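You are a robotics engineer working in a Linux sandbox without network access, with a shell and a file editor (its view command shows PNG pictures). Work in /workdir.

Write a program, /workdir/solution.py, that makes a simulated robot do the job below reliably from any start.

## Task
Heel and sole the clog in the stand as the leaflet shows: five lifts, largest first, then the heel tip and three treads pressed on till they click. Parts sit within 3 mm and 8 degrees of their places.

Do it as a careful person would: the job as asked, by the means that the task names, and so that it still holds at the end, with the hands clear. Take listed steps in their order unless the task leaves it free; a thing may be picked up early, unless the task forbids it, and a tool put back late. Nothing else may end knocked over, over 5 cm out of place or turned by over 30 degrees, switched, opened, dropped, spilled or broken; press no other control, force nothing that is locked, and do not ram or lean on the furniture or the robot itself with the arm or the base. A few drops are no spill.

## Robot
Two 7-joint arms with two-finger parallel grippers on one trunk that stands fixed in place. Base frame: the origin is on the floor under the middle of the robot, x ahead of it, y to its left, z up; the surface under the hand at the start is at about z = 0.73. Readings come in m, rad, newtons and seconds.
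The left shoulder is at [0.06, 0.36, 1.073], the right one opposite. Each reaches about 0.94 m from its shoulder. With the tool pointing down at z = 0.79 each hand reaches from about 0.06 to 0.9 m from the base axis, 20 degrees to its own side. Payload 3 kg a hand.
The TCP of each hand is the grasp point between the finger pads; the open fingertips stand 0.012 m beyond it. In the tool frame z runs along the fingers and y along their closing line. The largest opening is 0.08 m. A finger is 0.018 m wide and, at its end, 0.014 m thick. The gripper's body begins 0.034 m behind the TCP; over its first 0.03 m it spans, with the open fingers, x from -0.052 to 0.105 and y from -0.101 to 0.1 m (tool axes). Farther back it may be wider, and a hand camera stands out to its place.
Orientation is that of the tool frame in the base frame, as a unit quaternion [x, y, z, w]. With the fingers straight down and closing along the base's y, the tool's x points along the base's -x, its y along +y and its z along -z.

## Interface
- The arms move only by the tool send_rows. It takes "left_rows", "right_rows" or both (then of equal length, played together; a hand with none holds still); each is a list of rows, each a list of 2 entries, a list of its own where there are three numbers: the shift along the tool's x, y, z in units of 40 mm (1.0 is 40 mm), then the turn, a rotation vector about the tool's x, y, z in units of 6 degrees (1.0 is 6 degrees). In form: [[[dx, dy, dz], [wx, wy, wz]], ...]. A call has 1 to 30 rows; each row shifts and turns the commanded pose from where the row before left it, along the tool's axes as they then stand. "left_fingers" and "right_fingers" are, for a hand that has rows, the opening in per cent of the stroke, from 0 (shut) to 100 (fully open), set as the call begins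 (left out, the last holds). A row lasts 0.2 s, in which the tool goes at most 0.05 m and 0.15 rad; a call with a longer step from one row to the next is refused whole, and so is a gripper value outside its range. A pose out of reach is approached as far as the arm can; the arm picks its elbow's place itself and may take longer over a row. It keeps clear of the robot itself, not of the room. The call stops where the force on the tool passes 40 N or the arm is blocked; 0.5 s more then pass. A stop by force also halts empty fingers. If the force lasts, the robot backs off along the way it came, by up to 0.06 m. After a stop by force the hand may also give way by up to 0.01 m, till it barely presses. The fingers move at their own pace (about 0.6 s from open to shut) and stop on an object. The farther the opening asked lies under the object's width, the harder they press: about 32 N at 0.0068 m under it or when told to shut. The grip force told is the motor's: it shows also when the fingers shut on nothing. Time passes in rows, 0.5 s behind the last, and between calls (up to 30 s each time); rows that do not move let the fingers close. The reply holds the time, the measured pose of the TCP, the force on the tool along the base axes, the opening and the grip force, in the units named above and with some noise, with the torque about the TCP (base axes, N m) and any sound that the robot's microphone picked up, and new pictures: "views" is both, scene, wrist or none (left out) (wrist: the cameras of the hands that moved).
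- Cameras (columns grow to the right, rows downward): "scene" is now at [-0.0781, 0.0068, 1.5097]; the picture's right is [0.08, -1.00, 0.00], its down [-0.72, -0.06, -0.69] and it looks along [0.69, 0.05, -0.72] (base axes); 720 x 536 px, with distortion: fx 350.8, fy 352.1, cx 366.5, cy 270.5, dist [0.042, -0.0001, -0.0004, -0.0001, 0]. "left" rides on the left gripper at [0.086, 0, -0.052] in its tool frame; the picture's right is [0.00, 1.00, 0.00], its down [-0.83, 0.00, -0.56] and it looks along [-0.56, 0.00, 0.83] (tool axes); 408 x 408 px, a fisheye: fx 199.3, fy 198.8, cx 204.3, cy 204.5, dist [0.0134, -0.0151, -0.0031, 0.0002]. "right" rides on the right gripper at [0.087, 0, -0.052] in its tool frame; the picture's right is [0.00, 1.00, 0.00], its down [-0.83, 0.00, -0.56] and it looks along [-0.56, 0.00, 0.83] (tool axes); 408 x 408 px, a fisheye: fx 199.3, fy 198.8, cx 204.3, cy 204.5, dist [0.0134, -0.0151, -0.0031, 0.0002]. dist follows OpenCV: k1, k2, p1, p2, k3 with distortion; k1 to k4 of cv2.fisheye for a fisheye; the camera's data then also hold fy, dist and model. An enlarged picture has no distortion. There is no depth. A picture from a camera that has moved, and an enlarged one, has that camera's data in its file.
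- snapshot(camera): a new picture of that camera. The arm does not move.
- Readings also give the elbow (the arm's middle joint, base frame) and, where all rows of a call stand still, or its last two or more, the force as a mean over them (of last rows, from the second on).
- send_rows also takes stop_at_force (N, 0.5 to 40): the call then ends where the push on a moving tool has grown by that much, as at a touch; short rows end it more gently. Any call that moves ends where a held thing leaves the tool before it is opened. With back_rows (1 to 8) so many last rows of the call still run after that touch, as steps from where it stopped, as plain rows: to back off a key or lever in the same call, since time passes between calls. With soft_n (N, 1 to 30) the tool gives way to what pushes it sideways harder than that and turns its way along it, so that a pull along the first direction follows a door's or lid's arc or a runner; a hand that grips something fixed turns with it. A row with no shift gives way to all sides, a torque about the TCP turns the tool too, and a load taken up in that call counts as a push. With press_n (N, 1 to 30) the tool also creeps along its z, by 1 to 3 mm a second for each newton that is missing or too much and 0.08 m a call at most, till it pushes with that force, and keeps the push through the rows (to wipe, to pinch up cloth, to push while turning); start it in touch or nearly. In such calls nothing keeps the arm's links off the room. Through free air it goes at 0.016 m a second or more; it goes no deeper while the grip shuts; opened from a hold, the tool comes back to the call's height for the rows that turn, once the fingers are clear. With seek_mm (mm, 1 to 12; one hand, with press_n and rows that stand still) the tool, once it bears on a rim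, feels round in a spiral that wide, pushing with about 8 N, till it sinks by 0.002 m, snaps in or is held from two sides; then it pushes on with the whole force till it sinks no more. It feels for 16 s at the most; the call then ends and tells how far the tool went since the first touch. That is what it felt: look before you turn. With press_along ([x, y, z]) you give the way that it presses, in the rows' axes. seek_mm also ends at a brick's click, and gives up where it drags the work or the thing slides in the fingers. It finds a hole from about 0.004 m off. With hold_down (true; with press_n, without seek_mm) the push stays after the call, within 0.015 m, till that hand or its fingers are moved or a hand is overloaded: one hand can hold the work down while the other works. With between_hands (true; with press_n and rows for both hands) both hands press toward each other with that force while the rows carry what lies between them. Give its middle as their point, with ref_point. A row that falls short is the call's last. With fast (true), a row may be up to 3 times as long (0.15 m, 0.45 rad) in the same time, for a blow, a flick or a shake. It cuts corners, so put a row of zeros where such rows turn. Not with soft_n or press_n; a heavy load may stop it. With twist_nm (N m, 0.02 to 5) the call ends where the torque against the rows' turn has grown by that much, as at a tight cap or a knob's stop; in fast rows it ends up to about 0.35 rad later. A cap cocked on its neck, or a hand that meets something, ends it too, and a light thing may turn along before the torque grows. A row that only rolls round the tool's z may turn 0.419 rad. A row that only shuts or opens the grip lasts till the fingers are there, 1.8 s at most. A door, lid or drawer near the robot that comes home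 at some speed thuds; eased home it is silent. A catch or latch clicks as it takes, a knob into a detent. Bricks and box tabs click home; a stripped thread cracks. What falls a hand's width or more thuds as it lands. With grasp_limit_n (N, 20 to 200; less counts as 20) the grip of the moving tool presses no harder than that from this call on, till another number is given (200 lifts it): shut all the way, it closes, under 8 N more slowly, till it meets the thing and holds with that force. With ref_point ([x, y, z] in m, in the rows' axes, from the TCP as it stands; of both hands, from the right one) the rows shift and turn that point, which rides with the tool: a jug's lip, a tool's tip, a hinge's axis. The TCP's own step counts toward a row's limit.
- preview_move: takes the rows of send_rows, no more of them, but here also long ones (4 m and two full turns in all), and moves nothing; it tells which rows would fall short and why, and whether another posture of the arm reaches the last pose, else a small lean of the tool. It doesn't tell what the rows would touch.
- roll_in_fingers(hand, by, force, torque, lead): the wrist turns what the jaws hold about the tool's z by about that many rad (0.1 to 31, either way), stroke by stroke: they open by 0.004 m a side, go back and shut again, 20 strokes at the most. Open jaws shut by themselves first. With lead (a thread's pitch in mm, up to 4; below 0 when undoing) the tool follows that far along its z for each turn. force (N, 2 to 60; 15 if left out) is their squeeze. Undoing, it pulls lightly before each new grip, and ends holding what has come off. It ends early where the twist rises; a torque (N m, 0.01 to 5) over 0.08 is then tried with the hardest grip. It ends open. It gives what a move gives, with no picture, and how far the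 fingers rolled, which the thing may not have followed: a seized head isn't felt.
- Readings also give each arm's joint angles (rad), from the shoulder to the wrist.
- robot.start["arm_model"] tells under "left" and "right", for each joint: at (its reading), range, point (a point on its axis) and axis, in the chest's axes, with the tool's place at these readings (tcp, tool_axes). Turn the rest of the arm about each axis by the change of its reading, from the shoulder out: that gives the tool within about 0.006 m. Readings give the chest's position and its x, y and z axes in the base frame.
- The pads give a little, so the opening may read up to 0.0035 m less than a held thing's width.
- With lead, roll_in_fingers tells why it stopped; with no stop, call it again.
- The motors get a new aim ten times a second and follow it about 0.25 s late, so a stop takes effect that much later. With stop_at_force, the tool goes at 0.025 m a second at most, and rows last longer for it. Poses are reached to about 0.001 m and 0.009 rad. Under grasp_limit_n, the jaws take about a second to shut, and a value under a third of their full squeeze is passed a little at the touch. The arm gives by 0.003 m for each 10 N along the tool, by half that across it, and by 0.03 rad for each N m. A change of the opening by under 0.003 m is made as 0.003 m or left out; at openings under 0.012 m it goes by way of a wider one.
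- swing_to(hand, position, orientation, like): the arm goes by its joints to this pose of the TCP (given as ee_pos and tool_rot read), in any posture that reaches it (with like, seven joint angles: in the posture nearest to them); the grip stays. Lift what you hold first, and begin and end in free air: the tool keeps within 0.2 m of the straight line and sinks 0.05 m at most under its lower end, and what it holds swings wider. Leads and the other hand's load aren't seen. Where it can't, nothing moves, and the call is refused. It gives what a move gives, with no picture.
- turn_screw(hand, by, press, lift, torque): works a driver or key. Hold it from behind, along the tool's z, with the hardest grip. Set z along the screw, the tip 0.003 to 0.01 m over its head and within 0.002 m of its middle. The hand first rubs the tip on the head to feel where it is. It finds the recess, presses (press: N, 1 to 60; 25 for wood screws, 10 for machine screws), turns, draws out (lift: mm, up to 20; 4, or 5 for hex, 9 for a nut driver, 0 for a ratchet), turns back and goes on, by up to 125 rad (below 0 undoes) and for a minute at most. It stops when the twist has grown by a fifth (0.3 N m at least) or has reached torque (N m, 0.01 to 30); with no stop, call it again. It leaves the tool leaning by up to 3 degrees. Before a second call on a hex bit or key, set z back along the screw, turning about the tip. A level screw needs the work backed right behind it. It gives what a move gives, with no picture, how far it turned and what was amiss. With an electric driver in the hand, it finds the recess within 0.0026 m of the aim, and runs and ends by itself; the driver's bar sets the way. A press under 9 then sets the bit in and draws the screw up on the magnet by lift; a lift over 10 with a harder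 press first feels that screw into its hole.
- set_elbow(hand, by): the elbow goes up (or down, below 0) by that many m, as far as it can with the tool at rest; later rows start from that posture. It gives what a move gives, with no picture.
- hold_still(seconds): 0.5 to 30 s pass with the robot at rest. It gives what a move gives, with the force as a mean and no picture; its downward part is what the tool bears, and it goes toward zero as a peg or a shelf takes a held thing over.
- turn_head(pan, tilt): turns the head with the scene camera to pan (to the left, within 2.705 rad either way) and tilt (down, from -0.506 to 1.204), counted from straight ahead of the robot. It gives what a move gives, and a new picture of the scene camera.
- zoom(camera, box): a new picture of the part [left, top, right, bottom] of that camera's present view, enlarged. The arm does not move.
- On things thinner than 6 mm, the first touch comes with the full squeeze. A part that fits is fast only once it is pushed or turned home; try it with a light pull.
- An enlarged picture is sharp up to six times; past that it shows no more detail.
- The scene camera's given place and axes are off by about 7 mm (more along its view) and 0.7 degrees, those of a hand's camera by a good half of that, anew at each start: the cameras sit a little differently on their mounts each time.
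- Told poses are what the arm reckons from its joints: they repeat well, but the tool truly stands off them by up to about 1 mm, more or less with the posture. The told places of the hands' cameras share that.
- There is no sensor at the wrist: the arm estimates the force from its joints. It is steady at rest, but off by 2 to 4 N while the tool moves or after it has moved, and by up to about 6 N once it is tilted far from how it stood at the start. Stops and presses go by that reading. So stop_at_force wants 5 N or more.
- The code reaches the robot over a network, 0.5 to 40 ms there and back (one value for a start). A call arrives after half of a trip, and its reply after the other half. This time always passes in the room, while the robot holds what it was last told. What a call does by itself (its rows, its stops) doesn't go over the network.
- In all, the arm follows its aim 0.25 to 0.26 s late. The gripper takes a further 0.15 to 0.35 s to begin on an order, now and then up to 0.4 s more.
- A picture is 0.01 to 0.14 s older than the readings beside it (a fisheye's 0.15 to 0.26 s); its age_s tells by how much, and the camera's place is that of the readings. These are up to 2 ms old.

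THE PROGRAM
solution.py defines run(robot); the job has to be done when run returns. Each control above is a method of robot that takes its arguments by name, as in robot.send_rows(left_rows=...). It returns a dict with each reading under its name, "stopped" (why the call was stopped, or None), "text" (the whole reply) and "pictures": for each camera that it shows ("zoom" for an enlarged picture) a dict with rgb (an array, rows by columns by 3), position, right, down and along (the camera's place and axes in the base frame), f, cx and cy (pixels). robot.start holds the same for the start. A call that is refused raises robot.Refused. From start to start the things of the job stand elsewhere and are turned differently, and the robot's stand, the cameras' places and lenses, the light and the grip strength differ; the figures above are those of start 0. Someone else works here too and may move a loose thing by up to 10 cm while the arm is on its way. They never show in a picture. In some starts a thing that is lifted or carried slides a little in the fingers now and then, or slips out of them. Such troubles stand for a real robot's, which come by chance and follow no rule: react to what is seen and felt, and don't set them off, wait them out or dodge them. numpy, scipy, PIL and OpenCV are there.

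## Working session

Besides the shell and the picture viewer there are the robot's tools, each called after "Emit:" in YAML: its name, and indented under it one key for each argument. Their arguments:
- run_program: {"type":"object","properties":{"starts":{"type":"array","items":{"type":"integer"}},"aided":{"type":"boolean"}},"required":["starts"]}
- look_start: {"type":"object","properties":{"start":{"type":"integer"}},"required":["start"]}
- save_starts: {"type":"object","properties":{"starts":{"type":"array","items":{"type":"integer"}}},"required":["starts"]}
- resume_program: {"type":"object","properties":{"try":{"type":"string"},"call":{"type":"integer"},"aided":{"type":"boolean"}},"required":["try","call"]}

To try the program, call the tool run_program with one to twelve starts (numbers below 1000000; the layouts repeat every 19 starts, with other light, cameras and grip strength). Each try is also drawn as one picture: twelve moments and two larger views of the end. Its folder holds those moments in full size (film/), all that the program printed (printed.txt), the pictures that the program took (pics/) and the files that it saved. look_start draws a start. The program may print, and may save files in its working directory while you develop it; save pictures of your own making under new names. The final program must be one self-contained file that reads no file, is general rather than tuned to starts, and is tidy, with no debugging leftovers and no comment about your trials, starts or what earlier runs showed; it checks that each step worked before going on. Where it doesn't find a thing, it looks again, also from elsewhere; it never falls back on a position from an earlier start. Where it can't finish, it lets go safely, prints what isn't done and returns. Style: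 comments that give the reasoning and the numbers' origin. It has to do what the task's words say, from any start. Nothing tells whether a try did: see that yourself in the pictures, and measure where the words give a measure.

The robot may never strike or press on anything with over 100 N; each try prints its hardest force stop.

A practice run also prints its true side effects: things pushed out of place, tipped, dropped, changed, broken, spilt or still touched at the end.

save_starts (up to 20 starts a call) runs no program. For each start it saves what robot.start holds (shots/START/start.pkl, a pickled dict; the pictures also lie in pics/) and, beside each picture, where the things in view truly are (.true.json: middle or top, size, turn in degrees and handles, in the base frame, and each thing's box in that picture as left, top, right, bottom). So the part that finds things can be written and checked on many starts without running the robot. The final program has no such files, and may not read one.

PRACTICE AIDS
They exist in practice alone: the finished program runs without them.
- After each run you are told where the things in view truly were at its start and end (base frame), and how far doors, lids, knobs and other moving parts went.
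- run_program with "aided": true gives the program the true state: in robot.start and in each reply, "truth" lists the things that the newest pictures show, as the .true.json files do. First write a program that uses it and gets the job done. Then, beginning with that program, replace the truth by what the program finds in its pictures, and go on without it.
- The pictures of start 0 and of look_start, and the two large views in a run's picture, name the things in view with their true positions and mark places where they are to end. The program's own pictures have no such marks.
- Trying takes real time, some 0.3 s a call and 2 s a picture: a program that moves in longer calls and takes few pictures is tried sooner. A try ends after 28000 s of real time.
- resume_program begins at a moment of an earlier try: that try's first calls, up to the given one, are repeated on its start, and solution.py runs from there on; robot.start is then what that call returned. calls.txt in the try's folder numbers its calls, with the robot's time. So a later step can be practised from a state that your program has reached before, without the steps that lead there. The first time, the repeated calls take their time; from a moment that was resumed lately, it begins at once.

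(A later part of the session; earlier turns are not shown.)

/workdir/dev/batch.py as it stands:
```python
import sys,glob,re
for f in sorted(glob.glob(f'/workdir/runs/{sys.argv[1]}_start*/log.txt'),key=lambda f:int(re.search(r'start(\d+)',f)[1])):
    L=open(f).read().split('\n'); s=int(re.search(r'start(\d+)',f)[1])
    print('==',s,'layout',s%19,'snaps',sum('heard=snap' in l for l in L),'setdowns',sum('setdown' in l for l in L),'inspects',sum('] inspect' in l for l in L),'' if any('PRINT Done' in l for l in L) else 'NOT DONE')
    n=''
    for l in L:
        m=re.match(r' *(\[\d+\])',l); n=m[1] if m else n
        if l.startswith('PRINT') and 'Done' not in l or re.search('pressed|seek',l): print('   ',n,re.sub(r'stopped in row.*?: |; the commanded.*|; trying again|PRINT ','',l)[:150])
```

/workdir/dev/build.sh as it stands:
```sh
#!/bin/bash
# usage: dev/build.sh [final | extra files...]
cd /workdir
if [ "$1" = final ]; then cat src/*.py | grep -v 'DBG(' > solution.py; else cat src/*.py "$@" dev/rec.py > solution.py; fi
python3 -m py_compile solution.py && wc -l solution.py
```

```bash
cd /workdir; python3 dev/batch.py 047; grep -h "posts" runs/047_start302/log.txt | cut -c1-120
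```

```text
== 300 layout 15 snaps 4 setdowns 1 inspects 10 
    [182] heel tip: TEST DROP at [55. -8.] yaw -53
    [241] toe plate: TEST DROP at [ 70. -17.] yaw -88
    [280] ball tread: TEST DROP at [ 31. -26.] yaw -166
== 301 layout 16 snaps 4 setdowns 2 inspects 11 
    [197] heel tip: TEST DROP at [69. -9.] yaw -130
    [217] [217] seek heel tip (([ 0.83,  1.09, -2.76,  0.42, -0.66, -0.75]), 'time: 466.4\nleft_ee_pos: [0.38, 0.4798, 1.0017]\nleft_tool_rot: [-0.001, 1.0, -0.
    [238] toe plate: TEST DROP at [56. 12.] yaw -51
    [279] ball tread: TEST DROP at [23. 25.] yaw -156
    [325] front tread: TEST DROP at [77. 25.] yaw 119
== 302 layout 17 snaps 4 setdowns 4 inspects 15 
    [40] largest lift: the held thing left the tool
    [218] heel tip: TEST DROP at [ 28. -20.] yaw -88
    [272] toe plate: the held thing left the tool
    [348] ball tread: TEST DROP at [31. 26.] yaw 166
== 303 layout 18 snaps 4 setdowns 2 inspects 15 
    [111] small lift: it has moved
    [222] heel tip: the held thing left the tool
    [285] heel tip: the held thing left the tool
    [356] toe plate: TEST DROP at [96. 16.] yaw -180
    [395] ball tread: TEST DROP at [39. -6.] yaw -59
    [453] [453] pressed front tread (([-0.53, -0.35, -0.42, -0.02, -0.14, -0.21]), True)
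[68] posts largest lift (([0.01, 0.44, 0.19, 0.08, 0.02, 0.12]), 0.93)
[96] posts large lift (([ 0.35,  0.32, -0.38,  0.07, -0.1 ,  0.1 ]), 0.85)
[121] posts medium lift (([ 0.76, -0.08, -0.02,  0.04, -0.02, -0.03]), 0.88)
[145] posts small lift (([ 0.52, -0.06, -0.07,  0.02, -0.01, -0.02]), 0.87)
[172] posts smallest lift (([ 0.11, -0.07, -0.14,  0.04, -0.05, -0.01]), 0.92)
[218] posts heel tip (([ 0.06,  0.32, -0.02,  0.04, -0.01,  0.5 ]), 0.85)
[227] posts heel tip (([-0.01,  0.25,  0.05,  0.03,  0.01, -0.38]), 0.86)
[319] posts toe plate (([-0.47, -0.21, -0.1 ,  0.02,  0.02, -0.23]), 0.87)
[348] posts ball tread (([ 0.4 , -0.44, -0.15, -0.03,  0.04,  0.25]), 0.93)
[362] posts ball tread (([ 0.18, -0.22, -0.08, -0.03,  0.03, -0.08]), 0.94)
[410] posts front tread (([ 0.15,  1.17,  0.24,  0.01, -0.05, -0.14]), 0.86)
[413] posts front tread (([-0.05, -0.17, -0.22,  0.01, -0.02,  0.02]), 0.88)
```

```bash
cd /workdir; dev/build.sh final; rm -rf dev/src_048; cp -r src dev/src_048; cp solution.py dev/solution_048.py; awk 'length>120' solution.py | wc -l; grep -n "DBG\|wanted" solution.py; python3 -m pyflakes solution.py 2>&1 | head
```

```text
2043 solution.py
0
python3.13: No module named pyflakes
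```

Emit:
run_program:
  starts: [4000,4001,4002,4003,4004,4005,4006,4007,4008,4009,4010,4011]

```text
start 4000: the program ran to its end; ended at 1007 s after 439 calls; force stops 0; side effects: none; picture: runs/048_start4000/film.png
truly, at the start (base frame, m): largest heel lift middle [0.652, 0.237, 0.741], turned 166.0 degrees; large heel lift middle [0.587, 0.377, 0.741], turned -164.0 degrees; medium heel lift middle [0.506, 0.212, 0.741], turned -98.0 degrees; small heel lift middle [0.735, 0.252, 0.741], turned -155.0 degrees; smallest heel lift middle [0.702, 0.332, 0.741], turned 93.0 degrees; black heel tip middle [0.694, 0.02, 0.741], turned -74.0 degrees; ball tread middle [0.585, -0.284, 0.741], turned 22.0 degrees; front tread middle [0.61, -0.158, 0.741], turned 49.0 degrees; toe plate middle [0.497, -0.329, 0.74], turned 29.0 degrees; unfinished wooden clog middle [0.575, 0.03, 0.792], turned -90.0 degrees; iron shoe stand middle [0.575, 0.03, 0.774], turned -90.0 degrees; finished wooden clog middle [0.702, -0.195, 0.778], turned -90.0 degrees; teal work mat middle [0.63, 0.03, 0.733], turned -90.0 degrees
truly, at the end (base frame, m): largest heel lift middle [0.576, 0.121, 0.781], turned -90.0 degrees; large heel lift middle [0.576, 0.119, 0.791], turned -91.0 degrees; medium heel lift middle [0.576, 0.118, 0.801], turned -91.0 degrees; small heel lift middle [0.576, 0.117, 0.811], turned -91.0 degrees; smallest heel lift middle [0.576, 0.116, 0.821], turned -91.0 degrees; black heel tip middle [0.576, 0.115, 0.832], turned -90.0 degrees; ball tread middle [0.576, 0.002, 0.831], turned -90.0 degrees; front tread middle [0.576, -0.032, 0.831], turned -90.0 degrees; toe plate middle [0.576, -0.066, 0.831], turned -90.0 degrees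; green shorts middle [0.746, 0.563, 0.763], its own corners (two of the hem, then the upper outer ends) [[0.7, 0.573, 0.731], [0.709, 0.444, 0.731], [0.813, 0.445, 0.736], [0.839, 0.593, 0.732]], the middle of its top edge [0.766, 0.487, 0.731], 18% lying open
toe plate: it has moved; trying again
toe plate: stopped in row 3 (right hand): the held thing left the tool; the commanded pose is now the measured one; trying again
front tread: stopped in row 6 (right hand): the held thing left the tool; the commanded pose is now the measured one; trying again
Done: all nine parts are on the clog.

start 4001: the program ran to its end; ended at 681 s after 319 calls; force stops 0; side effects: none; picture: runs/048_start4001/film.png
truly, at the start (base frame, m): largest heel lift middle [0.791, 0.028, 0.741], turned 176.0 degrees; large heel lift middle [0.589, 0.21, 0.739], turned 77.0 degrees; medium heel lift middle [0.858, 0.271, 0.741], turned -172.0 degrees; small heel lift middle [0.796, -0.065, 0.741], turned 60.0 degrees; smallest heel lift middle [0.68, 0.168, 0.741], turned 11.0 degrees; black heel tip middle [0.838, 0.19, 0.741], turned -131.0 degrees; ball tread middle [0.739, -0.4, 0.738], turned -102.0 degrees; front tread middle [0.585, -0.32, 0.739], turned 109.0 degrees; toe plate middle [0.45, -0.156, 0.735], turned 103.0 degrees; unfinished wooden clog middle [0.675, -0.02, 0.792], turned -90.0 degrees; iron shoe stand middle [0.675, -0.02, 0.774], turned -90.0 degrees; finished wooden clog middle [0.802, -0.245, 0.778], turned -90.0 degrees; teal work mat middle [0.73, -0.02, 0.733], turned -90.0 degrees; green shorts middle [0.846, 0.512, 0.763], its own corners (two of the hem, then the upper outer ends) [[0.8, 0.523, 0.731], [0.809, 0.394,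 0.731], [0.914, 0.394, 0.736], [0.939, 0.542, 0.732]], the middle of its top edge [0.866, 0.437, 0.731], 18% lying open
truly, at the end (base frame, m): largest heel lift middle [0.677, 0.071, 0.781], turned -90.0 degrees; large heel lift middle [0.676, 0.07, 0.791], turned -90.0 degrees; medium heel lift middle [0.676, 0.069, 0.801], turned -90.0 degrees; small heel lift middle [0.676, 0.068, 0.811], turned -89.0 degrees; smallest heel lift middle [0.676, 0.068, 0.821], turned -90.0 degrees; black heel tip middle [0.676, 0.066, 0.832], turned -90.0 degrees; ball tread middle [0.677, -0.047, 0.831], turned -90.0 degrees; front tread middle [0.677, -0.081, 0.831], turned -90.0 degrees; toe plate middle [0.677, -0.115, 0.831], turned -90.0 degrees
Done: all nine parts are on the clog.

start 4002: the program ran to its end; ended at 623 s after 295 calls; force stops 0; side effects: none; picture: runs/048_start4002/film.png
truly, at the start (base frame, m): largest heel lift middle [0.791, 0.176, 0.741], turned -75.0 degrees; large heel lift middle [0.587, 0.289, 0.741], turned -114.0 degrees; medium heel lift middle [0.601, 0.199, 0.741], turned -65.0 degrees; small heel lift middle [0.712, 0.159, 0.741], turned 161.0 degrees; smallest heel lift middle [0.728, 0.253, 0.741], turned -179.0 degrees; black heel tip middle [0.742, -0.083, 0.741], turned 137.0 degrees; ball tread middle [0.544, -0.36, 0.74], turned -41.0 degrees; front tread middle [0.498, -0.164, 0.735], turned -132.0 degrees; toe plate middle [0.583, -0.274, 0.741], turned 67.0 degrees; unfinished wooden clog middle [0.625, -0.02, 0.792], turned -90.0 degrees; iron shoe stand middle [0.625, -0.02, 0.774], turned -90.0 degrees; finished wooden clog middle [0.752, -0.245, 0.778], turned -90.0 degrees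; teal work mat middle [0.68, -0.02, 0.733], turned -90.0 degrees
truly, at the end (base frame, m): largest heel lift middle [0.626, 0.072, 0.781], turned -90.0 degrees; large heel lift middle [0.626, 0.07, 0.791], turned -90.0 degrees; medium heel lift middle [0.626, 0.069, 0.801], turned -89.0 degrees; small heel lift middle [0.626, 0.068, 0.811], turned -89.0 degrees; smallest heel lift middle [0.626, 0.068, 0.821], turned -90.0 degrees; black heel tip middle [0.626, 0.067, 0.832], turned -90.0 degrees; ball tread middle [0.627, -0.047, 0.831], turned -90.0 degrees; front tread middle [0.627, -0.081, 0.831], turned -90.0 degrees; toe plate middle [0.627, -0.115, 0.831], turned -90.0 degrees
Done: all nine parts are on the clog.

start 4003: the program ran to its end; ended at 810 s after 348 calls; force stops 0; side effects: none; picture: runs/048_start4003/film.png
truly, at the start (base frame, m): largest heel lift middle [0.698, 0.124, 0.741], turned -170.0 degrees; large heel lift middle [0.733, 0.216, 0.741], turned -71.0 degrees; medium heel lift middle [0.57, 0.281, 0.741], turned 23.0 degrees; small heel lift middle [0.664, -0.078, 0.741], turned 178.0 degrees; smallest heel lift middle [0.568, 0.148, 0.741], turned 81.0 degrees; black heel tip middle [0.679, -0.14, 0.741], turned -5.0 degrees; ball tread middle [0.478, -0.265, 0.738], turned 69.0 degrees; front tread middle [0.506, -0.334, 0.741], turned 121.0 degrees; toe plate middle [0.544, -0.43, 0.741], turned -134.0 degrees; finished wooden clog middle [0.702, -0.295, 0.778], turned -90.0 degrees; unfinished wooden clog middle [0.575, -0.07, 0.792], turned -90.0 degrees; iron shoe stand middle [0.575, -0.07, 0.774], turned -90.0 degrees; teal work mat middle [0.63, -0.07, 0.733], turned -90.0 degrees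; green shorts middle [0.746, 0.462, 0.763], its own corners (two of the hem, then the upper outer ends) [[0.7, 0.473, 0.731], [0.709, 0.344, 0.731], [0.814, 0.344, 0.736], [0.839, 0.493, 0.732]], the middle of its top edge [0.766, 0.387, 0.731], 18% lying open
truly, at the end (base frame, m): largest heel lift middle [0.576, 0.019, 0.781], turned -90.0 degrees; large heel lift middle [0.575, 0.018, 0.791], turned -90.0 degrees; medium heel lift middle [0.576, 0.017, 0.801], turned -89.0 degrees; small heel lift middle [0.575, 0.017, 0.811], turned -90.0 degrees; smallest heel lift middle [0.576, 0.015, 0.821], turned -90.0 degrees; black heel tip middle [0.576, 0.014, 0.832], turned -90.0 degrees; ball tread middle [0.576, -0.099, 0.831], turned -90.0 degrees; front tread middle [0.576, -0.133, 0.831], turned -90.0 degrees; toe plate middle [0.576, -0.167, 0.831], turned -90.0 degrees; green shorts middle [0.746, 0.462, 0.763], its own corners (two of the hem, then the upper outer ends) [[0.7, 0.473, 0.731], [0.709, 0.344, 0.731], [0.814, 0.344, 0.736], [0.839, 0.493, 0.732]], the middle of its top edge [0.766, 0.387, 0.731], 18% lying open; finished wooden clog middle [0.702, -0.295, 0.778], turned -90.0 degrees
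heel tip: it is not in the fingers; trying again
heel tip: stopped in row 4 (right hand): the held thing left the tool; the commanded pose is now the measured one; trying again
Done: all nine parts are on the clog.

start 4004: the program ran to its end; ended at 785 s after 355 calls; force stops 0; side effects: none; picture: runs/048_start4004/film.png
truly, at the start (base frame, m): largest heel lift middle [0.66, 0.173, 0.741], turned -82.0 degrees; large heel lift middle [0.671, 0.313, 0.741], turned -90.0 degrees; medium heel lift middle [0.557, 0.169, 0.741], turned 45.0 degrees; small heel lift middle [0.679, 0.088, 0.741], turned 19.0 degrees; smallest heel lift middle [0.572, 0.352, 0.739], turned 1.0 degrees; black heel tip middle [0.741, -0.015, 0.741], turned -37.0 degrees; ball tread middle [0.533, -0.221, 0.741], turned -11.0 degrees; front tread middle [0.569, -0.296, 0.741], turned -90.0 degrees; toe plate middle [0.598, -0.214, 0.741], turned 89.0 degrees; finished wooden clog middle [0.702, -0.245, 0.778], turned -90.0 degrees; unfinished wooden clog middle [0.575, -0.02, 0.792], turned -90.0 degrees; clog leaflet middle [0.896, -0.143, 0.863], turned -88.0 degrees; iron shoe stand middle [0.575, -0.02, 0.774], turned -90.0 degrees; teal work mat middle [0.63, -0.02, 0.733], turned -90.0 degrees; green shorts middle [0.746, 0.512, 0.763], its own corners (two of the hem, then the upper outer ends) [[0.7, 0.523, 0.731], [0.709, 0.394, 0.731], [0.814, 0.394, 0.736], [0.839, 0.543, 0.732]], the middle of its top edge [0.766, 0.437, 0.731], 18% lying open
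truly, at the end (base frame, m): largest heel lift middle [0.577, 0.071, 0.781], turned -90.0 degrees; large heel lift middle [0.577, 0.07, 0.791], turned -90.0 degrees; medium heel lift middle [0.576, 0.068, 0.801], turned -90.0 degrees; small heel lift middle [0.577, 0.068, 0.811], turned -90.0 degrees; smallest heel lift middle [0.577, 0.067, 0.821], turned -90.0 degrees; black heel tip middle [0.576, 0.066, 0.832], turned -90.0 degrees; ball tread middle [0.577, -0.048, 0.831], turned -90.0 degrees; front tread middle [0.577, -0.082, 0.831], turned -91.0 degrees; toe plate middle [0.577, -0.116, 0.831], turned -90.0 degrees; green shorts middle [0.746, 0.512, 0.763], its own corners (two of the hem, then the upper outer ends) [[0.7, 0.523, 0.731], [0.709, 0.394, 0.731], [0.814, 0.394, 0.736], [0.839, 0.543, 0.732]], the middle of its top edge [0.766, 0.437, 0.731], 18% lying open
heel tip: stopped in row 5 (left hand): the held thing left the tool; the commanded pose is now the measured one; trying again
Done: all nine parts are on the clog.

start 4005: the program ran to its end; ended at 851 s after 365 calls; force stops 0; side effects: none; picture: runs/048_start4005/film.png
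truly, at the start (base frame, m): largest heel lift middle [0.662, 0.138, 0.741], turned -82.0 degrees; large heel lift middle [0.504, 0.264, 0.741], turned 39.0 degrees; medium heel lift middle [0.49, 0.073, 0.739], turned -2.0 degrees; small heel lift middle [0.695, 0.008, 0.741], turned -29.0 degrees; smallest heel lift middle [0.71, 0.254, 0.741], turned 57.0 degrees; black heel tip middle [0.733, -0.101, 0.741], turned 36.0 degrees; ball tread middle [0.404, -0.171, 0.735], turned 16.0 degrees; front tread middle [0.485, -0.417, 0.739], turned -126.0 degrees; toe plate middle [0.601, -0.318, 0.741], turned 169.0 degrees; finished wooden clog middle [0.702, -0.295, 0.778], turned -90.0 degrees; unfinished wooden clog middle [0.575, -0.07, 0.792], turned -90.0 degrees; iron shoe stand middle [0.575, -0.07, 0.774], turned -90.0 degrees; teal work mat middle [0.63, -0.07, 0.733], turned -90.0 degrees; clog leaflet middle [0.885, -0.125, 0.863], turned -90.0 degrees; green shorts middle [0.746, 0.462, 0.763], its own corners (two of the hem, then the upper outer ends) [[0.7, 0.473, 0.731], [0.709, 0.344, 0.731], [0.814, 0.344, 0.736], [0.839, 0.493, 0.732]], the middle of its top edge [0.766, 0.387, 0.731], 18% lying open
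truly, at the end (base frame, m): largest heel lift middle [0.576, 0.021, 0.781], turned -90.0 degrees; large heel lift middle [0.577, 0.02, 0.791], turned -90.0 degrees; medium heel lift middle [0.576, 0.019, 0.801], turned -90.0 degrees; small heel lift middle [0.576, 0.018, 0.811], turned -90.0 degrees; smallest heel lift middle [0.576, 0.017, 0.821], turned -90.0 degrees; black heel tip middle [0.576, 0.016, 0.832], turned -90.0 degrees; ball tread middle [0.577, -0.097, 0.831], turned -90.0 degrees; front tread middle [0.577, -0.131, 0.831], turned -90.0 degrees; toe plate middle [0.577, -0.165, 0.831], turned -90.0 degrees; green shorts middle [0.746, 0.462, 0.763], its own corners (two of the hem, then the upper outer ends) [[0.7, 0.473, 0.731], [0.709, 0.344, 0.731], [0.814, 0.344, 0.736], [0.839, 0.493, 0.732]], the middle of its top edge [0.766, 0.387, 0.731], 18% lying open; finished wooden clog middle [0.702, -0.295, 0.778], turned -90.0 degrees
medium lift: it has moved; trying again
toe plate: stopped in row 4 (right hand): the held thing left the tool; the commanded pose is now the measured one; trying again
Done: all nine parts are on the clog.

start 4006: the program ran to its end; ended at 692 s after 312 calls; force stops 0; side effects: none; picture: runs/048_start4006/film.png
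truly, at the start (base frame, m): largest heel lift middle [0.719, 0.201, 0.741], turned 100.0 degrees; large heel lift middle [0.611, 0.257, 0.741], turned -122.0 degrees; medium heel lift middle [0.49, 0.278, 0.74], turned 117.0 degrees; small heel lift middle [0.705, 0.1, 0.741], turned -96.0 degrees; smallest heel lift middle [0.731, 0.311, 0.741], turned -115.0 degrees; black heel tip middle [0.75, -0.034, 0.741], turned 171.0 degrees; ball tread middle [0.458, -0.206, 0.735], turned 143.0 degrees; front tread middle [0.517, -0.393, 0.739], turned -180.0 degrees; toe plate middle [0.62, -0.432, 0.735], turned -103.0 degrees; unfinished wooden clog middle [0.575, -0.02, 0.792], turned -90.0 degrees; finished wooden clog middle [0.702, -0.245, 0.778], turned -90.0 degrees; teal work mat middle [0.63, -0.02, 0.733], turned -90.0 degrees; iron shoe stand middle [0.575, -0.02, 0.774], turned -90.0 degrees; green shorts middle [0.746, 0.512, 0.763], its own corners (two of the hem, then the upper outer ends) [[0.7, 0.523, 0.731], [0.709, 0.394, 0.731], [0.814, 0.394, 0.736], [0.839, 0.543, 0.732]], the middle of its top edge [0.766, 0.437, 0.731], 18% lying open
truly, at the end (base frame, m): largest heel lift middle [0.576, 0.071, 0.781], turned -90.0 degrees; large heel lift middle [0.576, 0.07, 0.791], turned -90.0 degrees; medium heel lift middle [0.576, 0.069, 0.801], turned -90.0 degrees; small heel lift middle [0.576, 0.068, 0.811], turned -90.0 degrees; smallest heel lift middle [0.577, 0.067, 0.821], turned -90.0 degrees; black heel tip middle [0.576, 0.066, 0.832], turned -90.0 degrees; ball tread middle [0.576, -0.047, 0.831], turned -90.0 degrees; front tread middle [0.576, -0.081, 0.831], turned -90.0 degrees; toe plate middle [0.577, -0.115, 0.831], turned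 -90.0 degrees; green shorts middle [0.746, 0.512, 0.763], its own corners (two of the hem, then the upper outer ends) [[0.7, 0.523, 0.731], [0.709, 0.394, 0.731], [0.814, 0.394, 0.736], [0.839, 0.543, 0.732]], the middle of its top edge [0.766, 0.437, 0.731], 18% lying open
large lift: it has moved; trying again
Done: all nine parts are on the clog.

start 4007: the program ran to its end; ended at 1081 s after 456 calls; force stops 0; side effects: none; picture: runs/048_start4007/film.png
truly, at the start (base frame, m): largest heel lift middle [0.788, 0.28, 0.741], turned -95.0 degrees; large heel lift middle [0.541, 0.291, 0.74], turned -119.0 degrees; medium heel lift middle [0.535, 0.099, 0.739], turned 6.0 degrees; small heel lift middle [0.717, 0.162, 0.741], turned -128.0 degrees; smallest heel lift middle [0.68, 0.355, 0.741], turned -88.0 degrees; black heel tip middle [0.742, 0.018, 0.741], turned 137.0 degrees; ball tread middle [0.478, -0.08, 0.735], turned -115.0 degrees; front tread middle [0.609, -0.107, 0.741], turned 6.0 degrees; toe plate middle [0.673, -0.095, 0.741], turned 168.0 degrees; unfinished wooden clog middle [0.625, 0.08, 0.792], turned -90.0 degrees; iron shoe stand middle [0.625, 0.08, 0.774], turned -90.0 degrees; teal work mat middle [0.68, 0.08, 0.733], turned -90.0 degrees
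truly, at the end (base frame, m): largest heel lift middle [0.626, 0.17, 0.781], turned -90.0 degrees; large heel lift middle [0.626, 0.169, 0.791], turned -90.0 degrees; medium heel lift middle [0.626, 0.168, 0.801], turned -90.0 degrees; small heel lift middle [0.626, 0.167, 0.811], turned -90.0 degrees; smallest heel lift middle [0.626, 0.166, 0.821], turned -90.0 degrees; black heel tip middle [0.626, 0.165, 0.832], turned -90.0 degrees; ball tread middle [0.626, 0.052, 0.831], turned -90.0 degrees; front tread middle [0.626, 0.018, 0.831], turned -90.0 degrees; toe plate middle [0.626, -0.016, 0.831], turned -90.0 degrees
largest lift: stopped in row 5 (left hand): the held thing left the tool; the commanded pose is now the measured one; trying again
largest lift: it has shifted in the fingers; trying again
largest lift: stopped in row 6 (left hand): the held thing left the tool; the commanded pose is now the measured one; trying again
medium lift: stopped in row 6 (left hand): the held thing left the tool; the commanded pose is now the measured one; trying again
toe plate: stopped in row 7 (right hand): the held thing left the tool; the commanded pose is now the measured one; trying again
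Done: all nine parts are on the clog.

start 4008: the program ran to its end; ended at 593 s after 282 calls; force stops 0; side effects: none; picture: runs/048_start4008/film.png
truly, at the start (base frame, m): largest heel lift middle [0.66, 0.123, 0.741], turned -82.0 degrees; large heel lift middle [0.558, 0.274, 0.741], turned -45.0 degrees; medium heel lift middle [0.548, 0.141, 0.741], turned -94.0 degrees; small heel lift middle [0.666, -0.05, 0.741], turned 81.0 degrees; smallest heel lift middle [0.773, 0.167, 0.739], turned 0.0 degrees; black heel tip middle [0.743, -0.082, 0.741], turned 64.0 degrees; ball tread middle [0.532, -0.258, 0.741], turned 135.0 degrees; front tread middle [0.56, -0.452, 0.738], turned -150.0 degrees; toe plate middle [0.412, -0.325, 0.735], turned -95.0 degrees; finished wooden clog middle [0.702, -0.295, 0.778], turned -90.0 degrees; unfinished wooden clog middle [0.575, -0.07, 0.792], turned -90.0 degrees; iron shoe stand middle [0.575, -0.07, 0.774], turned -90.0 degrees
truly, at the end (base frame, m): largest heel lift middle [0.575, 0.022, 0.781], turned -90.0 degrees; large heel lift middle [0.575, 0.021, 0.791], turned -90.0 degrees; medium heel lift middle [0.575, 0.02, 0.801], turned -90.0 degrees; small heel lift middle [0.575, 0.019, 0.811], turned -90.0 degrees; smallest heel lift middle [0.576, 0.018, 0.821], turned -90.0 degrees; black heel tip middle [0.575, 0.017, 0.832], turned -90.0 degrees; ball tread middle [0.575, -0.097, 0.831], turned -90.0 degrees; front tread middle [0.575, -0.131, 0.831], turned -90.0 degrees; toe plate middle [0.574, -0.165, 0.831], turned -90.0 degrees; green shorts middle [0.746, 0.463, 0.763], its own corners (two of the hem, then the upper outer ends) [[0.7, 0.473, 0.731],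 [0.709, 0.344, 0.731], [0.813, 0.345, 0.736], [0.839, 0.493, 0.732]], the middle of its top edge [0.766, 0.387, 0.731], 18% lying open; finished wooden clog middle [0.702, -0.295, 0.778], turned -90.0 degrees
front tread: it sits on top of its posts; trying again
Done: all nine parts are on the clog.

start 4009: the program ran to its end; ended at 872 s after 379 calls; force stops 0; side effects: none; picture: runs/048_start4009/film.png
truly, at the start (base frame, m): largest heel lift middle [0.71, 0.223, 0.741], turned -82.0 degrees; large heel lift middle [0.543, 0.323, 0.74], turned 98.0 degrees; medium heel lift middle [0.611, 0.227, 0.741], turned -51.0 degrees; small heel lift middle [0.733, 0.031, 0.741], turned -156.0 degrees; smallest heel lift middle [0.741, 0.381, 0.741], turned -8.0 degrees; black heel tip middle [0.783, 0.251, 0.741], turned -10.0 degrees; ball tread middle [0.529, -0.12, 0.738], turned 88.0 degrees; front tread middle [0.665, -0.302, 0.741], turned -161.0 degrees; toe plate middle [0.657, -0.158, 0.741], turned 101.0 degrees; unfinished wooden clog middle [0.625, 0.03, 0.792], turned -90.0 degrees; finished wooden clog middle [0.752, -0.195, 0.778], turned -90.0 degrees; iron shoe stand middle [0.625, 0.03, 0.774], turned -90.0 degrees; teal work mat middle [0.68, 0.03, 0.733], turned -90.0 degrees; green shorts middle [0.796, 0.563, 0.763], its own corners (two of the hem, then the upper outer ends) [[0.75, 0.573, 0.731], [0.759, 0.444, 0.731], [0.863, 0.445, 0.736], [0.889, 0.593, 0.732]], the middle of its top edge [0.816, 0.487, 0.731], 18% lying open
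truly, at the end (base frame, m): largest heel lift middle [0.627, 0.12, 0.781], turned -90.0 degrees; large heel lift middle [0.627, 0.119, 0.791], turned -90.0 degrees; medium heel lift middle [0.627, 0.118, 0.801], turned -90.0 degrees; small heel lift middle [0.627, 0.117, 0.811], turned -90.0 degrees; smallest heel lift middle [0.626, 0.116, 0.821], turned -90.0 degrees; black heel tip middle [0.627, 0.115, 0.832], turned -90.0 degrees; ball tread middle [0.627, 0.002, 0.831], turned -90.0 degrees; front tread middle [0.627, -0.032, 0.831], turned -91.0 degrees; toe plate middle [0.627, -0.066, 0.831], turned -90.0 degrees
largest lift: it has moved; trying again
front tread: it is not on its place; trying again
Done: all nine parts are on the clog.

start 4010: the program ran to its end; ended at 866 s after 383 calls; force stops 0; side effects: none; picture: runs/048_start4010/film.png
truly, at the start (base frame, m): largest heel lift middle [0.768, -0.061, 0.741], turned -97.0 degrees; large heel lift middle [0.844, 0.181, 0.741], turned -163.0 degrees; medium heel lift middle [0.661, 0.057, 0.741], turned -174.0 degrees; small heel lift middle [0.846, -0.083, 0.741], turned -94.0 degrees; smallest heel lift middle [0.63, 0.2, 0.741], turned 40.0 degrees; black heel tip middle [0.793, -0.166, 0.741], turned 70.0 degrees; ball tread middle [0.537, -0.363, 0.735], turned -131.0 degrees; front tread middle [0.651, -0.488, 0.74], turned -130.0 degrees; toe plate middle [0.678, -0.361, 0.741], turned -174.0 degrees; unfinished wooden clog middle [0.675, -0.12, 0.792], turned -90.0 degrees; iron shoe stand middle [0.675, -0.12, 0.774], turned -90.0 degrees; finished wooden clog middle [0.802, -0.345, 0.778], turned -90.0 degrees; green shorts middle [0.846, 0.413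, 0.763], its own corners (two of the hem, then the upper outer ends) [[0.8, 0.423, 0.731], [0.809, 0.294, 0.731], [0.913, 0.295, 0.736], [0.939, 0.443, 0.732]], the middle of its top edge [0.866, 0.337, 0.731], 18% lying open; teal work mat middle [0.73, -0.12, 0.733], turned -90.0 degrees
truly, at the end (base frame, m): largest heel lift middle [0.676, -0.028, 0.781], turned -90.0 degrees; large heel lift middle [0.675, -0.03, 0.791], turned -90.0 degrees; medium heel lift middle [0.676, -0.03, 0.801], turned -90.0 degrees; small heel lift middle [0.676, -0.031, 0.811], turned -90.0 degrees; smallest heel lift middle [0.676, -0.033, 0.821], turned -90.0 degrees; black heel tip middle [0.676, -0.033, 0.832], turned -90.0 degrees; ball tread middle [0.676, -0.147, 0.831], turned -90.0 degrees; front tread middle [0.676, -0.181, 0.831], turned -90.0 degrees; toe plate middle [0.676, -0.215, 0.831], turned -90.0 degrees
toe plate: stopped in row 5 (right hand): the held thing left the tool; the commanded pose is now the measured one; trying again
toe plate: stopped in row 5 (right hand): the held thing left the tool; the commanded pose is now the measured one; trying again
Done: all nine parts are on the clog.

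start 4011: the program ran to its end; ended at 778 s after 346 calls; force stops 0; side effects: none; picture: runs/048_start4011/film.png
truly, at the start (base frame, m): largest heel lift middle [0.71, 0.073, 0.741], turned -82.0 degrees; large heel lift middle [0.572, 0.253, 0.739], turned 3.0 degrees; medium heel lift middle [0.62, 0.071, 0.741], turned -85.0 degrees; small heel lift middle [0.736, -0.07, 0.741], turned 7.0 degrees; smallest heel lift middle [0.539, 0.116, 0.739], turned 131.0 degrees; black heel tip middle [0.779, -0.182, 0.741], turned -114.0 degrees; ball tread middle [0.645, -0.499, 0.739], turned 135.0 degrees; front tread middle [0.472, -0.414, 0.735], turned -165.0 degrees; toe plate middle [0.561, -0.43, 0.741], turned -141.0 degrees; unfinished wooden clog middle [0.625, -0.12, 0.792], turned -90.0 degrees; iron shoe stand middle [0.625, -0.12, 0.774], turned -90.0 degrees; teal work mat middle [0.68, -0.12, 0.733], turned -90.0 degrees; finished wooden clog middle [0.752, -0.345, 0.778], turned -90.0 degrees
truly, at the end (base frame, m): largest heel lift middle [0.626, -0.028, 0.781], turned -90.0 degrees; large heel lift middle [0.626, -0.029, 0.791], turned -90.0 degrees; medium heel lift middle [0.626, -0.031, 0.801], turned -90.0 degrees; small heel lift middle [0.626, -0.031, 0.811], turned -90.0 degrees; smallest heel lift middle [0.626, -0.032, 0.821], turned -90.0 degrees; black heel tip middle [0.626, -0.033, 0.832], turned -90.0 degrees; ball tread middle [0.627, -0.147, 0.831], turned -90.0 degrees; front tread middle [0.627, -0.181, 0.831], turned -90.0 degrees; toe plate middle [0.627, -0.215, 0.831], turned -90.0 degrees
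heel tip: there was no room for the hand round it; trying again
heel tip: there was no room for the hand round it; trying again
front tread: it sits on top of its posts; trying again
Done: all nine parts are on the clog.
```

View /workdir/runs/048_start4009/film.png

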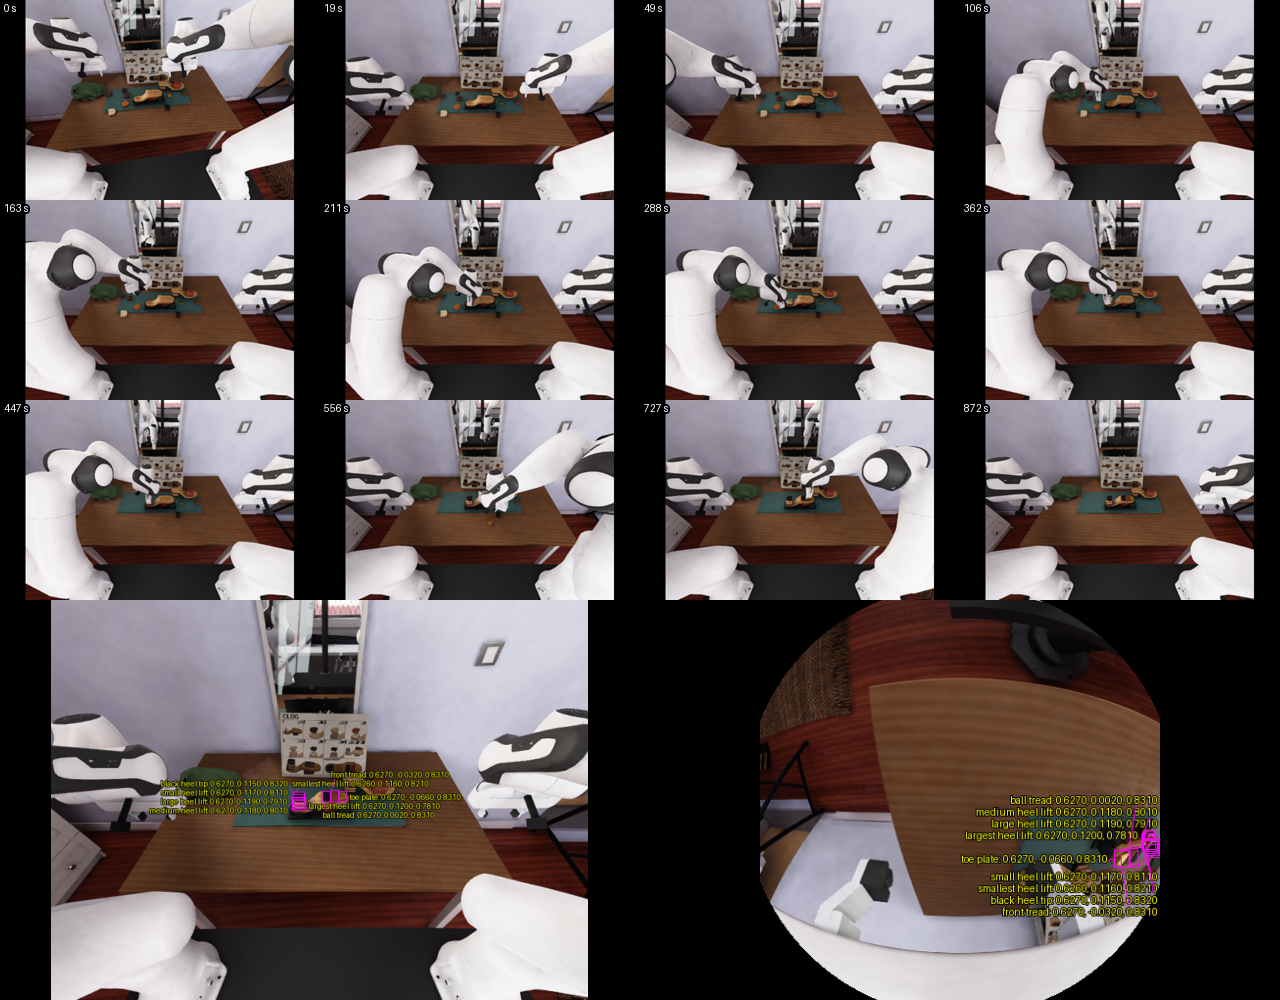

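```bash
cd /workdir; dev/build.sh
```

```text
2113 solution.py
```

Emit:
run_program:
  starts: [4008,4009,4011]
  aided: true

```text
start 4008: the program ran to its end; ended at 570 s after 269 calls; force stops 0; side effects: none; picture: runs/049_start4008/film.png
truly, at the start (base frame, m): largest heel lift middle [0.66, 0.123, 0.741], turned -82.0 degrees; large heel lift middle [0.558, 0.274, 0.741], turned -45.0 degrees; medium heel lift middle [0.548, 0.141, 0.741], turned -94.0 degrees; small heel lift middle [0.666, -0.05, 0.741], turned 81.0 degrees; smallest heel lift middle [0.773, 0.167, 0.739], turned 0.0 degrees; black heel tip middle [0.743, -0.082, 0.741], turned 64.0 degrees; ball tread middle [0.532, -0.258, 0.741], turned 135.0 degrees; front tread middle [0.56, -0.452, 0.738], turned -150.0 degrees; toe plate middle [0.412, -0.325, 0.735], turned -95.0 degrees; finished wooden clog middle [0.702, -0.295, 0.778], turned -90.0 degrees; unfinished wooden clog middle [0.575, -0.07, 0.792], turned -90.0 degrees; iron shoe stand middle [0.575, -0.07, 0.774], turned -90.0 degrees
truly, at the end (base frame, m): largest heel lift middle [0.576, 0.021, 0.781], turned -90.0 degrees; large heel lift middle [0.576, 0.02, 0.791], turned -90.0 degrees; medium heel lift middle [0.576, 0.018, 0.801], turned -90.0 degrees; small heel lift middle [0.576, 0.018, 0.811], turned -90.0 degrees; smallest heel lift middle [0.576, 0.016, 0.821], turned -90.0 degrees; black heel tip middle [0.576, 0.016, 0.832], turned -90.0 degrees; ball tread middle [0.576, -0.098, 0.831], turned -90.0 degrees; front tread middle [0.576, -0.132, 0.831], turned -90.0 degrees; toe plate middle [0.577, -0.166, 0.831], turned -90.0 degrees; green shorts middle [0.746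, 0.463, 0.763], its own corners (two of the hem, then the upper outer ends) [[0.7, 0.473, 0.731], [0.709, 0.344, 0.731], [0.813, 0.345, 0.736], [0.839, 0.493, 0.732]], the middle of its top edge [0.766, 0.387, 0.731], 18% lying open; finished wooden clog middle [0.702, -0.295, 0.778], turned -90.0 degrees

start 4009: the program ran to its end; ended at 1166 s after 454 calls; force stops 0; side effects: none; picture: runs/049_start4009/film.png
truly, at the start (base frame, m): largest heel lift middle [0.71, 0.223, 0.741], turned -82.0 degrees; large heel lift middle [0.543, 0.323, 0.74], turned 98.0 degrees; medium heel lift middle [0.611, 0.227, 0.741], turned -51.0 degrees; small heel lift middle [0.733, 0.031, 0.741], turned -156.0 degrees; smallest heel lift middle [0.741, 0.381, 0.741], turned -8.0 degrees; black heel tip middle [0.783, 0.251, 0.741], turned -10.0 degrees; ball tread middle [0.529, -0.12, 0.738], turned 88.0 degrees; front tread middle [0.665, -0.302, 0.741], turned -161.0 degrees; toe plate middle [0.657, -0.158, 0.741], turned 101.0 degrees; unfinished wooden clog middle [0.625, 0.03, 0.792], turned -90.0 degrees; finished wooden clog middle [0.752, -0.195, 0.778], turned -90.0 degrees; iron shoe stand middle [0.625, 0.03, 0.774], turned -90.0 degrees; teal work mat middle [0.68, 0.03, 0.733], turned -90.0 degrees; green shorts middle [0.796, 0.563, 0.763], its own corners (two of the hem, then the upper outer ends) [[0.75, 0.573, 0.731], [0.759, 0.444, 0.731], [0.863, 0.445, 0.736], [0.889, 0.593, 0.732]], the middle of its top edge [0.816, 0.487, 0.731], 18% lying open
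truly, at the end (base frame, m): largest heel lift middle [0.627, 0.12, 0.781], turned -90.0 degrees; large heel lift middle [0.627, 0.119, 0.791], turned -90.0 degrees; medium heel lift middle [0.626, 0.118, 0.801], turned -87.0 degrees; small heel lift middle [0.626, 0.116, 0.811], turned -90.0 degrees; smallest heel lift middle [0.627, 0.115, 0.821], turned -90.0 degrees; black heel tip middle [0.626, 0.115, 0.832], turned -90.0 degrees; ball tread middle [0.626, 0.002, 0.831], turned -90.0 degrees; front tread middle [0.626, -0.032, 0.831], turned -90.0 degrees; toe plate middle [0.626, -0.066, 0.831], turned -90.0 degrees

start 4011: the program ran to its end; ended at 588 s after 287 calls; force stops 0; side effects: none; picture: runs/049_start4011/film.png
truly, at the start (base frame, m): largest heel lift middle [0.71, 0.073, 0.741], turned -82.0 degrees; large heel lift middle [0.572, 0.253, 0.739], turned 3.0 degrees; medium heel lift middle [0.62, 0.071, 0.741], turned -85.0 degrees; small heel lift middle [0.736, -0.07, 0.741], turned 7.0 degrees; smallest heel lift middle [0.539, 0.116, 0.739], turned 131.0 degrees; black heel tip middle [0.779, -0.182, 0.741], turned -114.0 degrees; ball tread middle [0.645, -0.499, 0.739], turned 135.0 degrees; front tread middle [0.472, -0.414, 0.735], turned -165.0 degrees; toe plate middle [0.561, -0.43, 0.741], turned -141.0 degrees; unfinished wooden clog middle [0.625, -0.12, 0.792], turned -90.0 degrees; iron shoe stand middle [0.625, -0.12, 0.774], turned -90.0 degrees; teal work mat middle [0.68, -0.12, 0.733], turned -90.0 degrees; finished wooden clog middle [0.752, -0.345, 0.778], turned -90.0 degrees
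truly, at the end (base frame, m): largest heel lift middle [0.627, -0.028, 0.781], turned -90.0 degrees; large heel lift middle [0.626, -0.03, 0.791], turned -90.0 degrees; medium heel lift middle [0.626, -0.031, 0.801], turned -90.0 degrees; small heel lift middle [0.626, -0.031, 0.811], turned -90.0 degrees; smallest heel lift middle [0.627, -0.032, 0.821], turned -90.0 degrees; black heel tip middle [0.626, -0.033, 0.832], turned -90.0 degrees; ball tread middle [0.626, -0.147, 0.831], turned -90.0 degrees; front tread middle [0.626, -0.181, 0.831], turned -90.0 degrees; toe plate middle [0.627, -0.215, 0.831], turned -90.0 degrees
```

```bash
cd /workdir; python3 dev/batch.py 049; ls runs/048_start4009; ls runs/048_start4009/pics | grep png | tail -32 | tr '\n' ' '; echo; ls runs/048_start4008/pics | grep png | tail -10| tr '\n' ' '; echo; ls runs/048_start4011/pics | grep png | tail -10| tr '\n' ' '; cat dev/mont.py; tail -5 runs/048_start4009/calls.txt
```

```text
== 4008 layout 18 snaps 4 setdowns 0 inspects 9 
== 4009 layout 0 snaps 4 setdowns 3 inspects 21 
    [61] large lift: it has moved
    [139] small lift: the held thing left the tool
    [291] toe plate: the held thing left the tool
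    [352] toe plate: the held thing left the tool
== 4011 layout 2 snaps 4 setdowns 1 inspects 10 
calls.txt
film
film.png
pics
printed.txt
solution.py
304_zoom.png 306_zoom.png 313_zoom.png 319_zoom.png 322_zoom.png 323_zoom.png 325_zoom.png 336_zoom.png 338_zoom.png 344_zoom.png 351_zoom.png 353_zoom.png 354_zoom.png 356_zoom.png 366_zoom.png 369_zoom.png 371_right.png 373_right.png 375_right.png 379_left.png 383_zoom.png 385_zoom.png 388_zoom.png 390_zoom.png 393_zoom.png 397_zoom.png 402_zoom.png 408_zoom.png 410_zoom.png 411_zoom.png 413_zoom.png 423_zoom.png 
283_zoom.png 288_zoom.png 295_zoom.png 297_zoom.png 298_zoom.png 300_zoom.png 307_zoom.png 308_zoom.png 310_zoom.png 321_zoom.png 
349_zoom.png 354_zoom.png 361_zoom.png 363_zoom.png 364_zoom.png 366_zoom.png 375_zoom.png 376_zoom.png 378_zoom.png 389_zoom.png import sys,glob
from PIL import Image, ImageDraw
def mont(files,out,cols=4,size=408):
    ims=[Image.open(f).convert('RGB') for f in files]
    rows=(len(ims)+cols-1)//cols
    W=Image.new('RGB',(cols*size,rows*size))
    for i,(im,f) in enumerate(zip(ims,files)):
        s=size/max(im.size); im=im.resize((int(im.size[0]*s),int(im.size[1]*s)),Image.LANCZOS)
        ImageDraw.Draw(im).text((2,2),f.split('/')[-1][:-4],fill=(255,255,0))
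        W.paste(im,((i%cols)*size,(i//cols)*size))
    W.save(out)
if __name__=='__main__':
    mont(sys.argv[3:],'/workdir/pics/m.png',int(sys.argv[1]),int(sys.argv[2]))
375 863.4 s send_rows
376 865.1 s send_rows
377 866.6 s send_rows
378 866.7 s zoom
379 871.7 s send_rows
```

```bash
cd /workdir; P=runs/048_start4009/pics; Q=runs/048_start4008/pics; R=runs/048_start4011/pics; python3 dev/mont.py 4 330 $P/353_zoom.png $P/354_zoom.png $P/356_zoom.png $P/366_zoom.png $Q/297_zoom.png $Q/300_zoom.png $Q/307_zoom.png $Q/310_zoom.png $R/363_zoom.png $R/366_zoom.png $R/375_zoom.png $R/378_zoom.png
```

```text
(no output)
```

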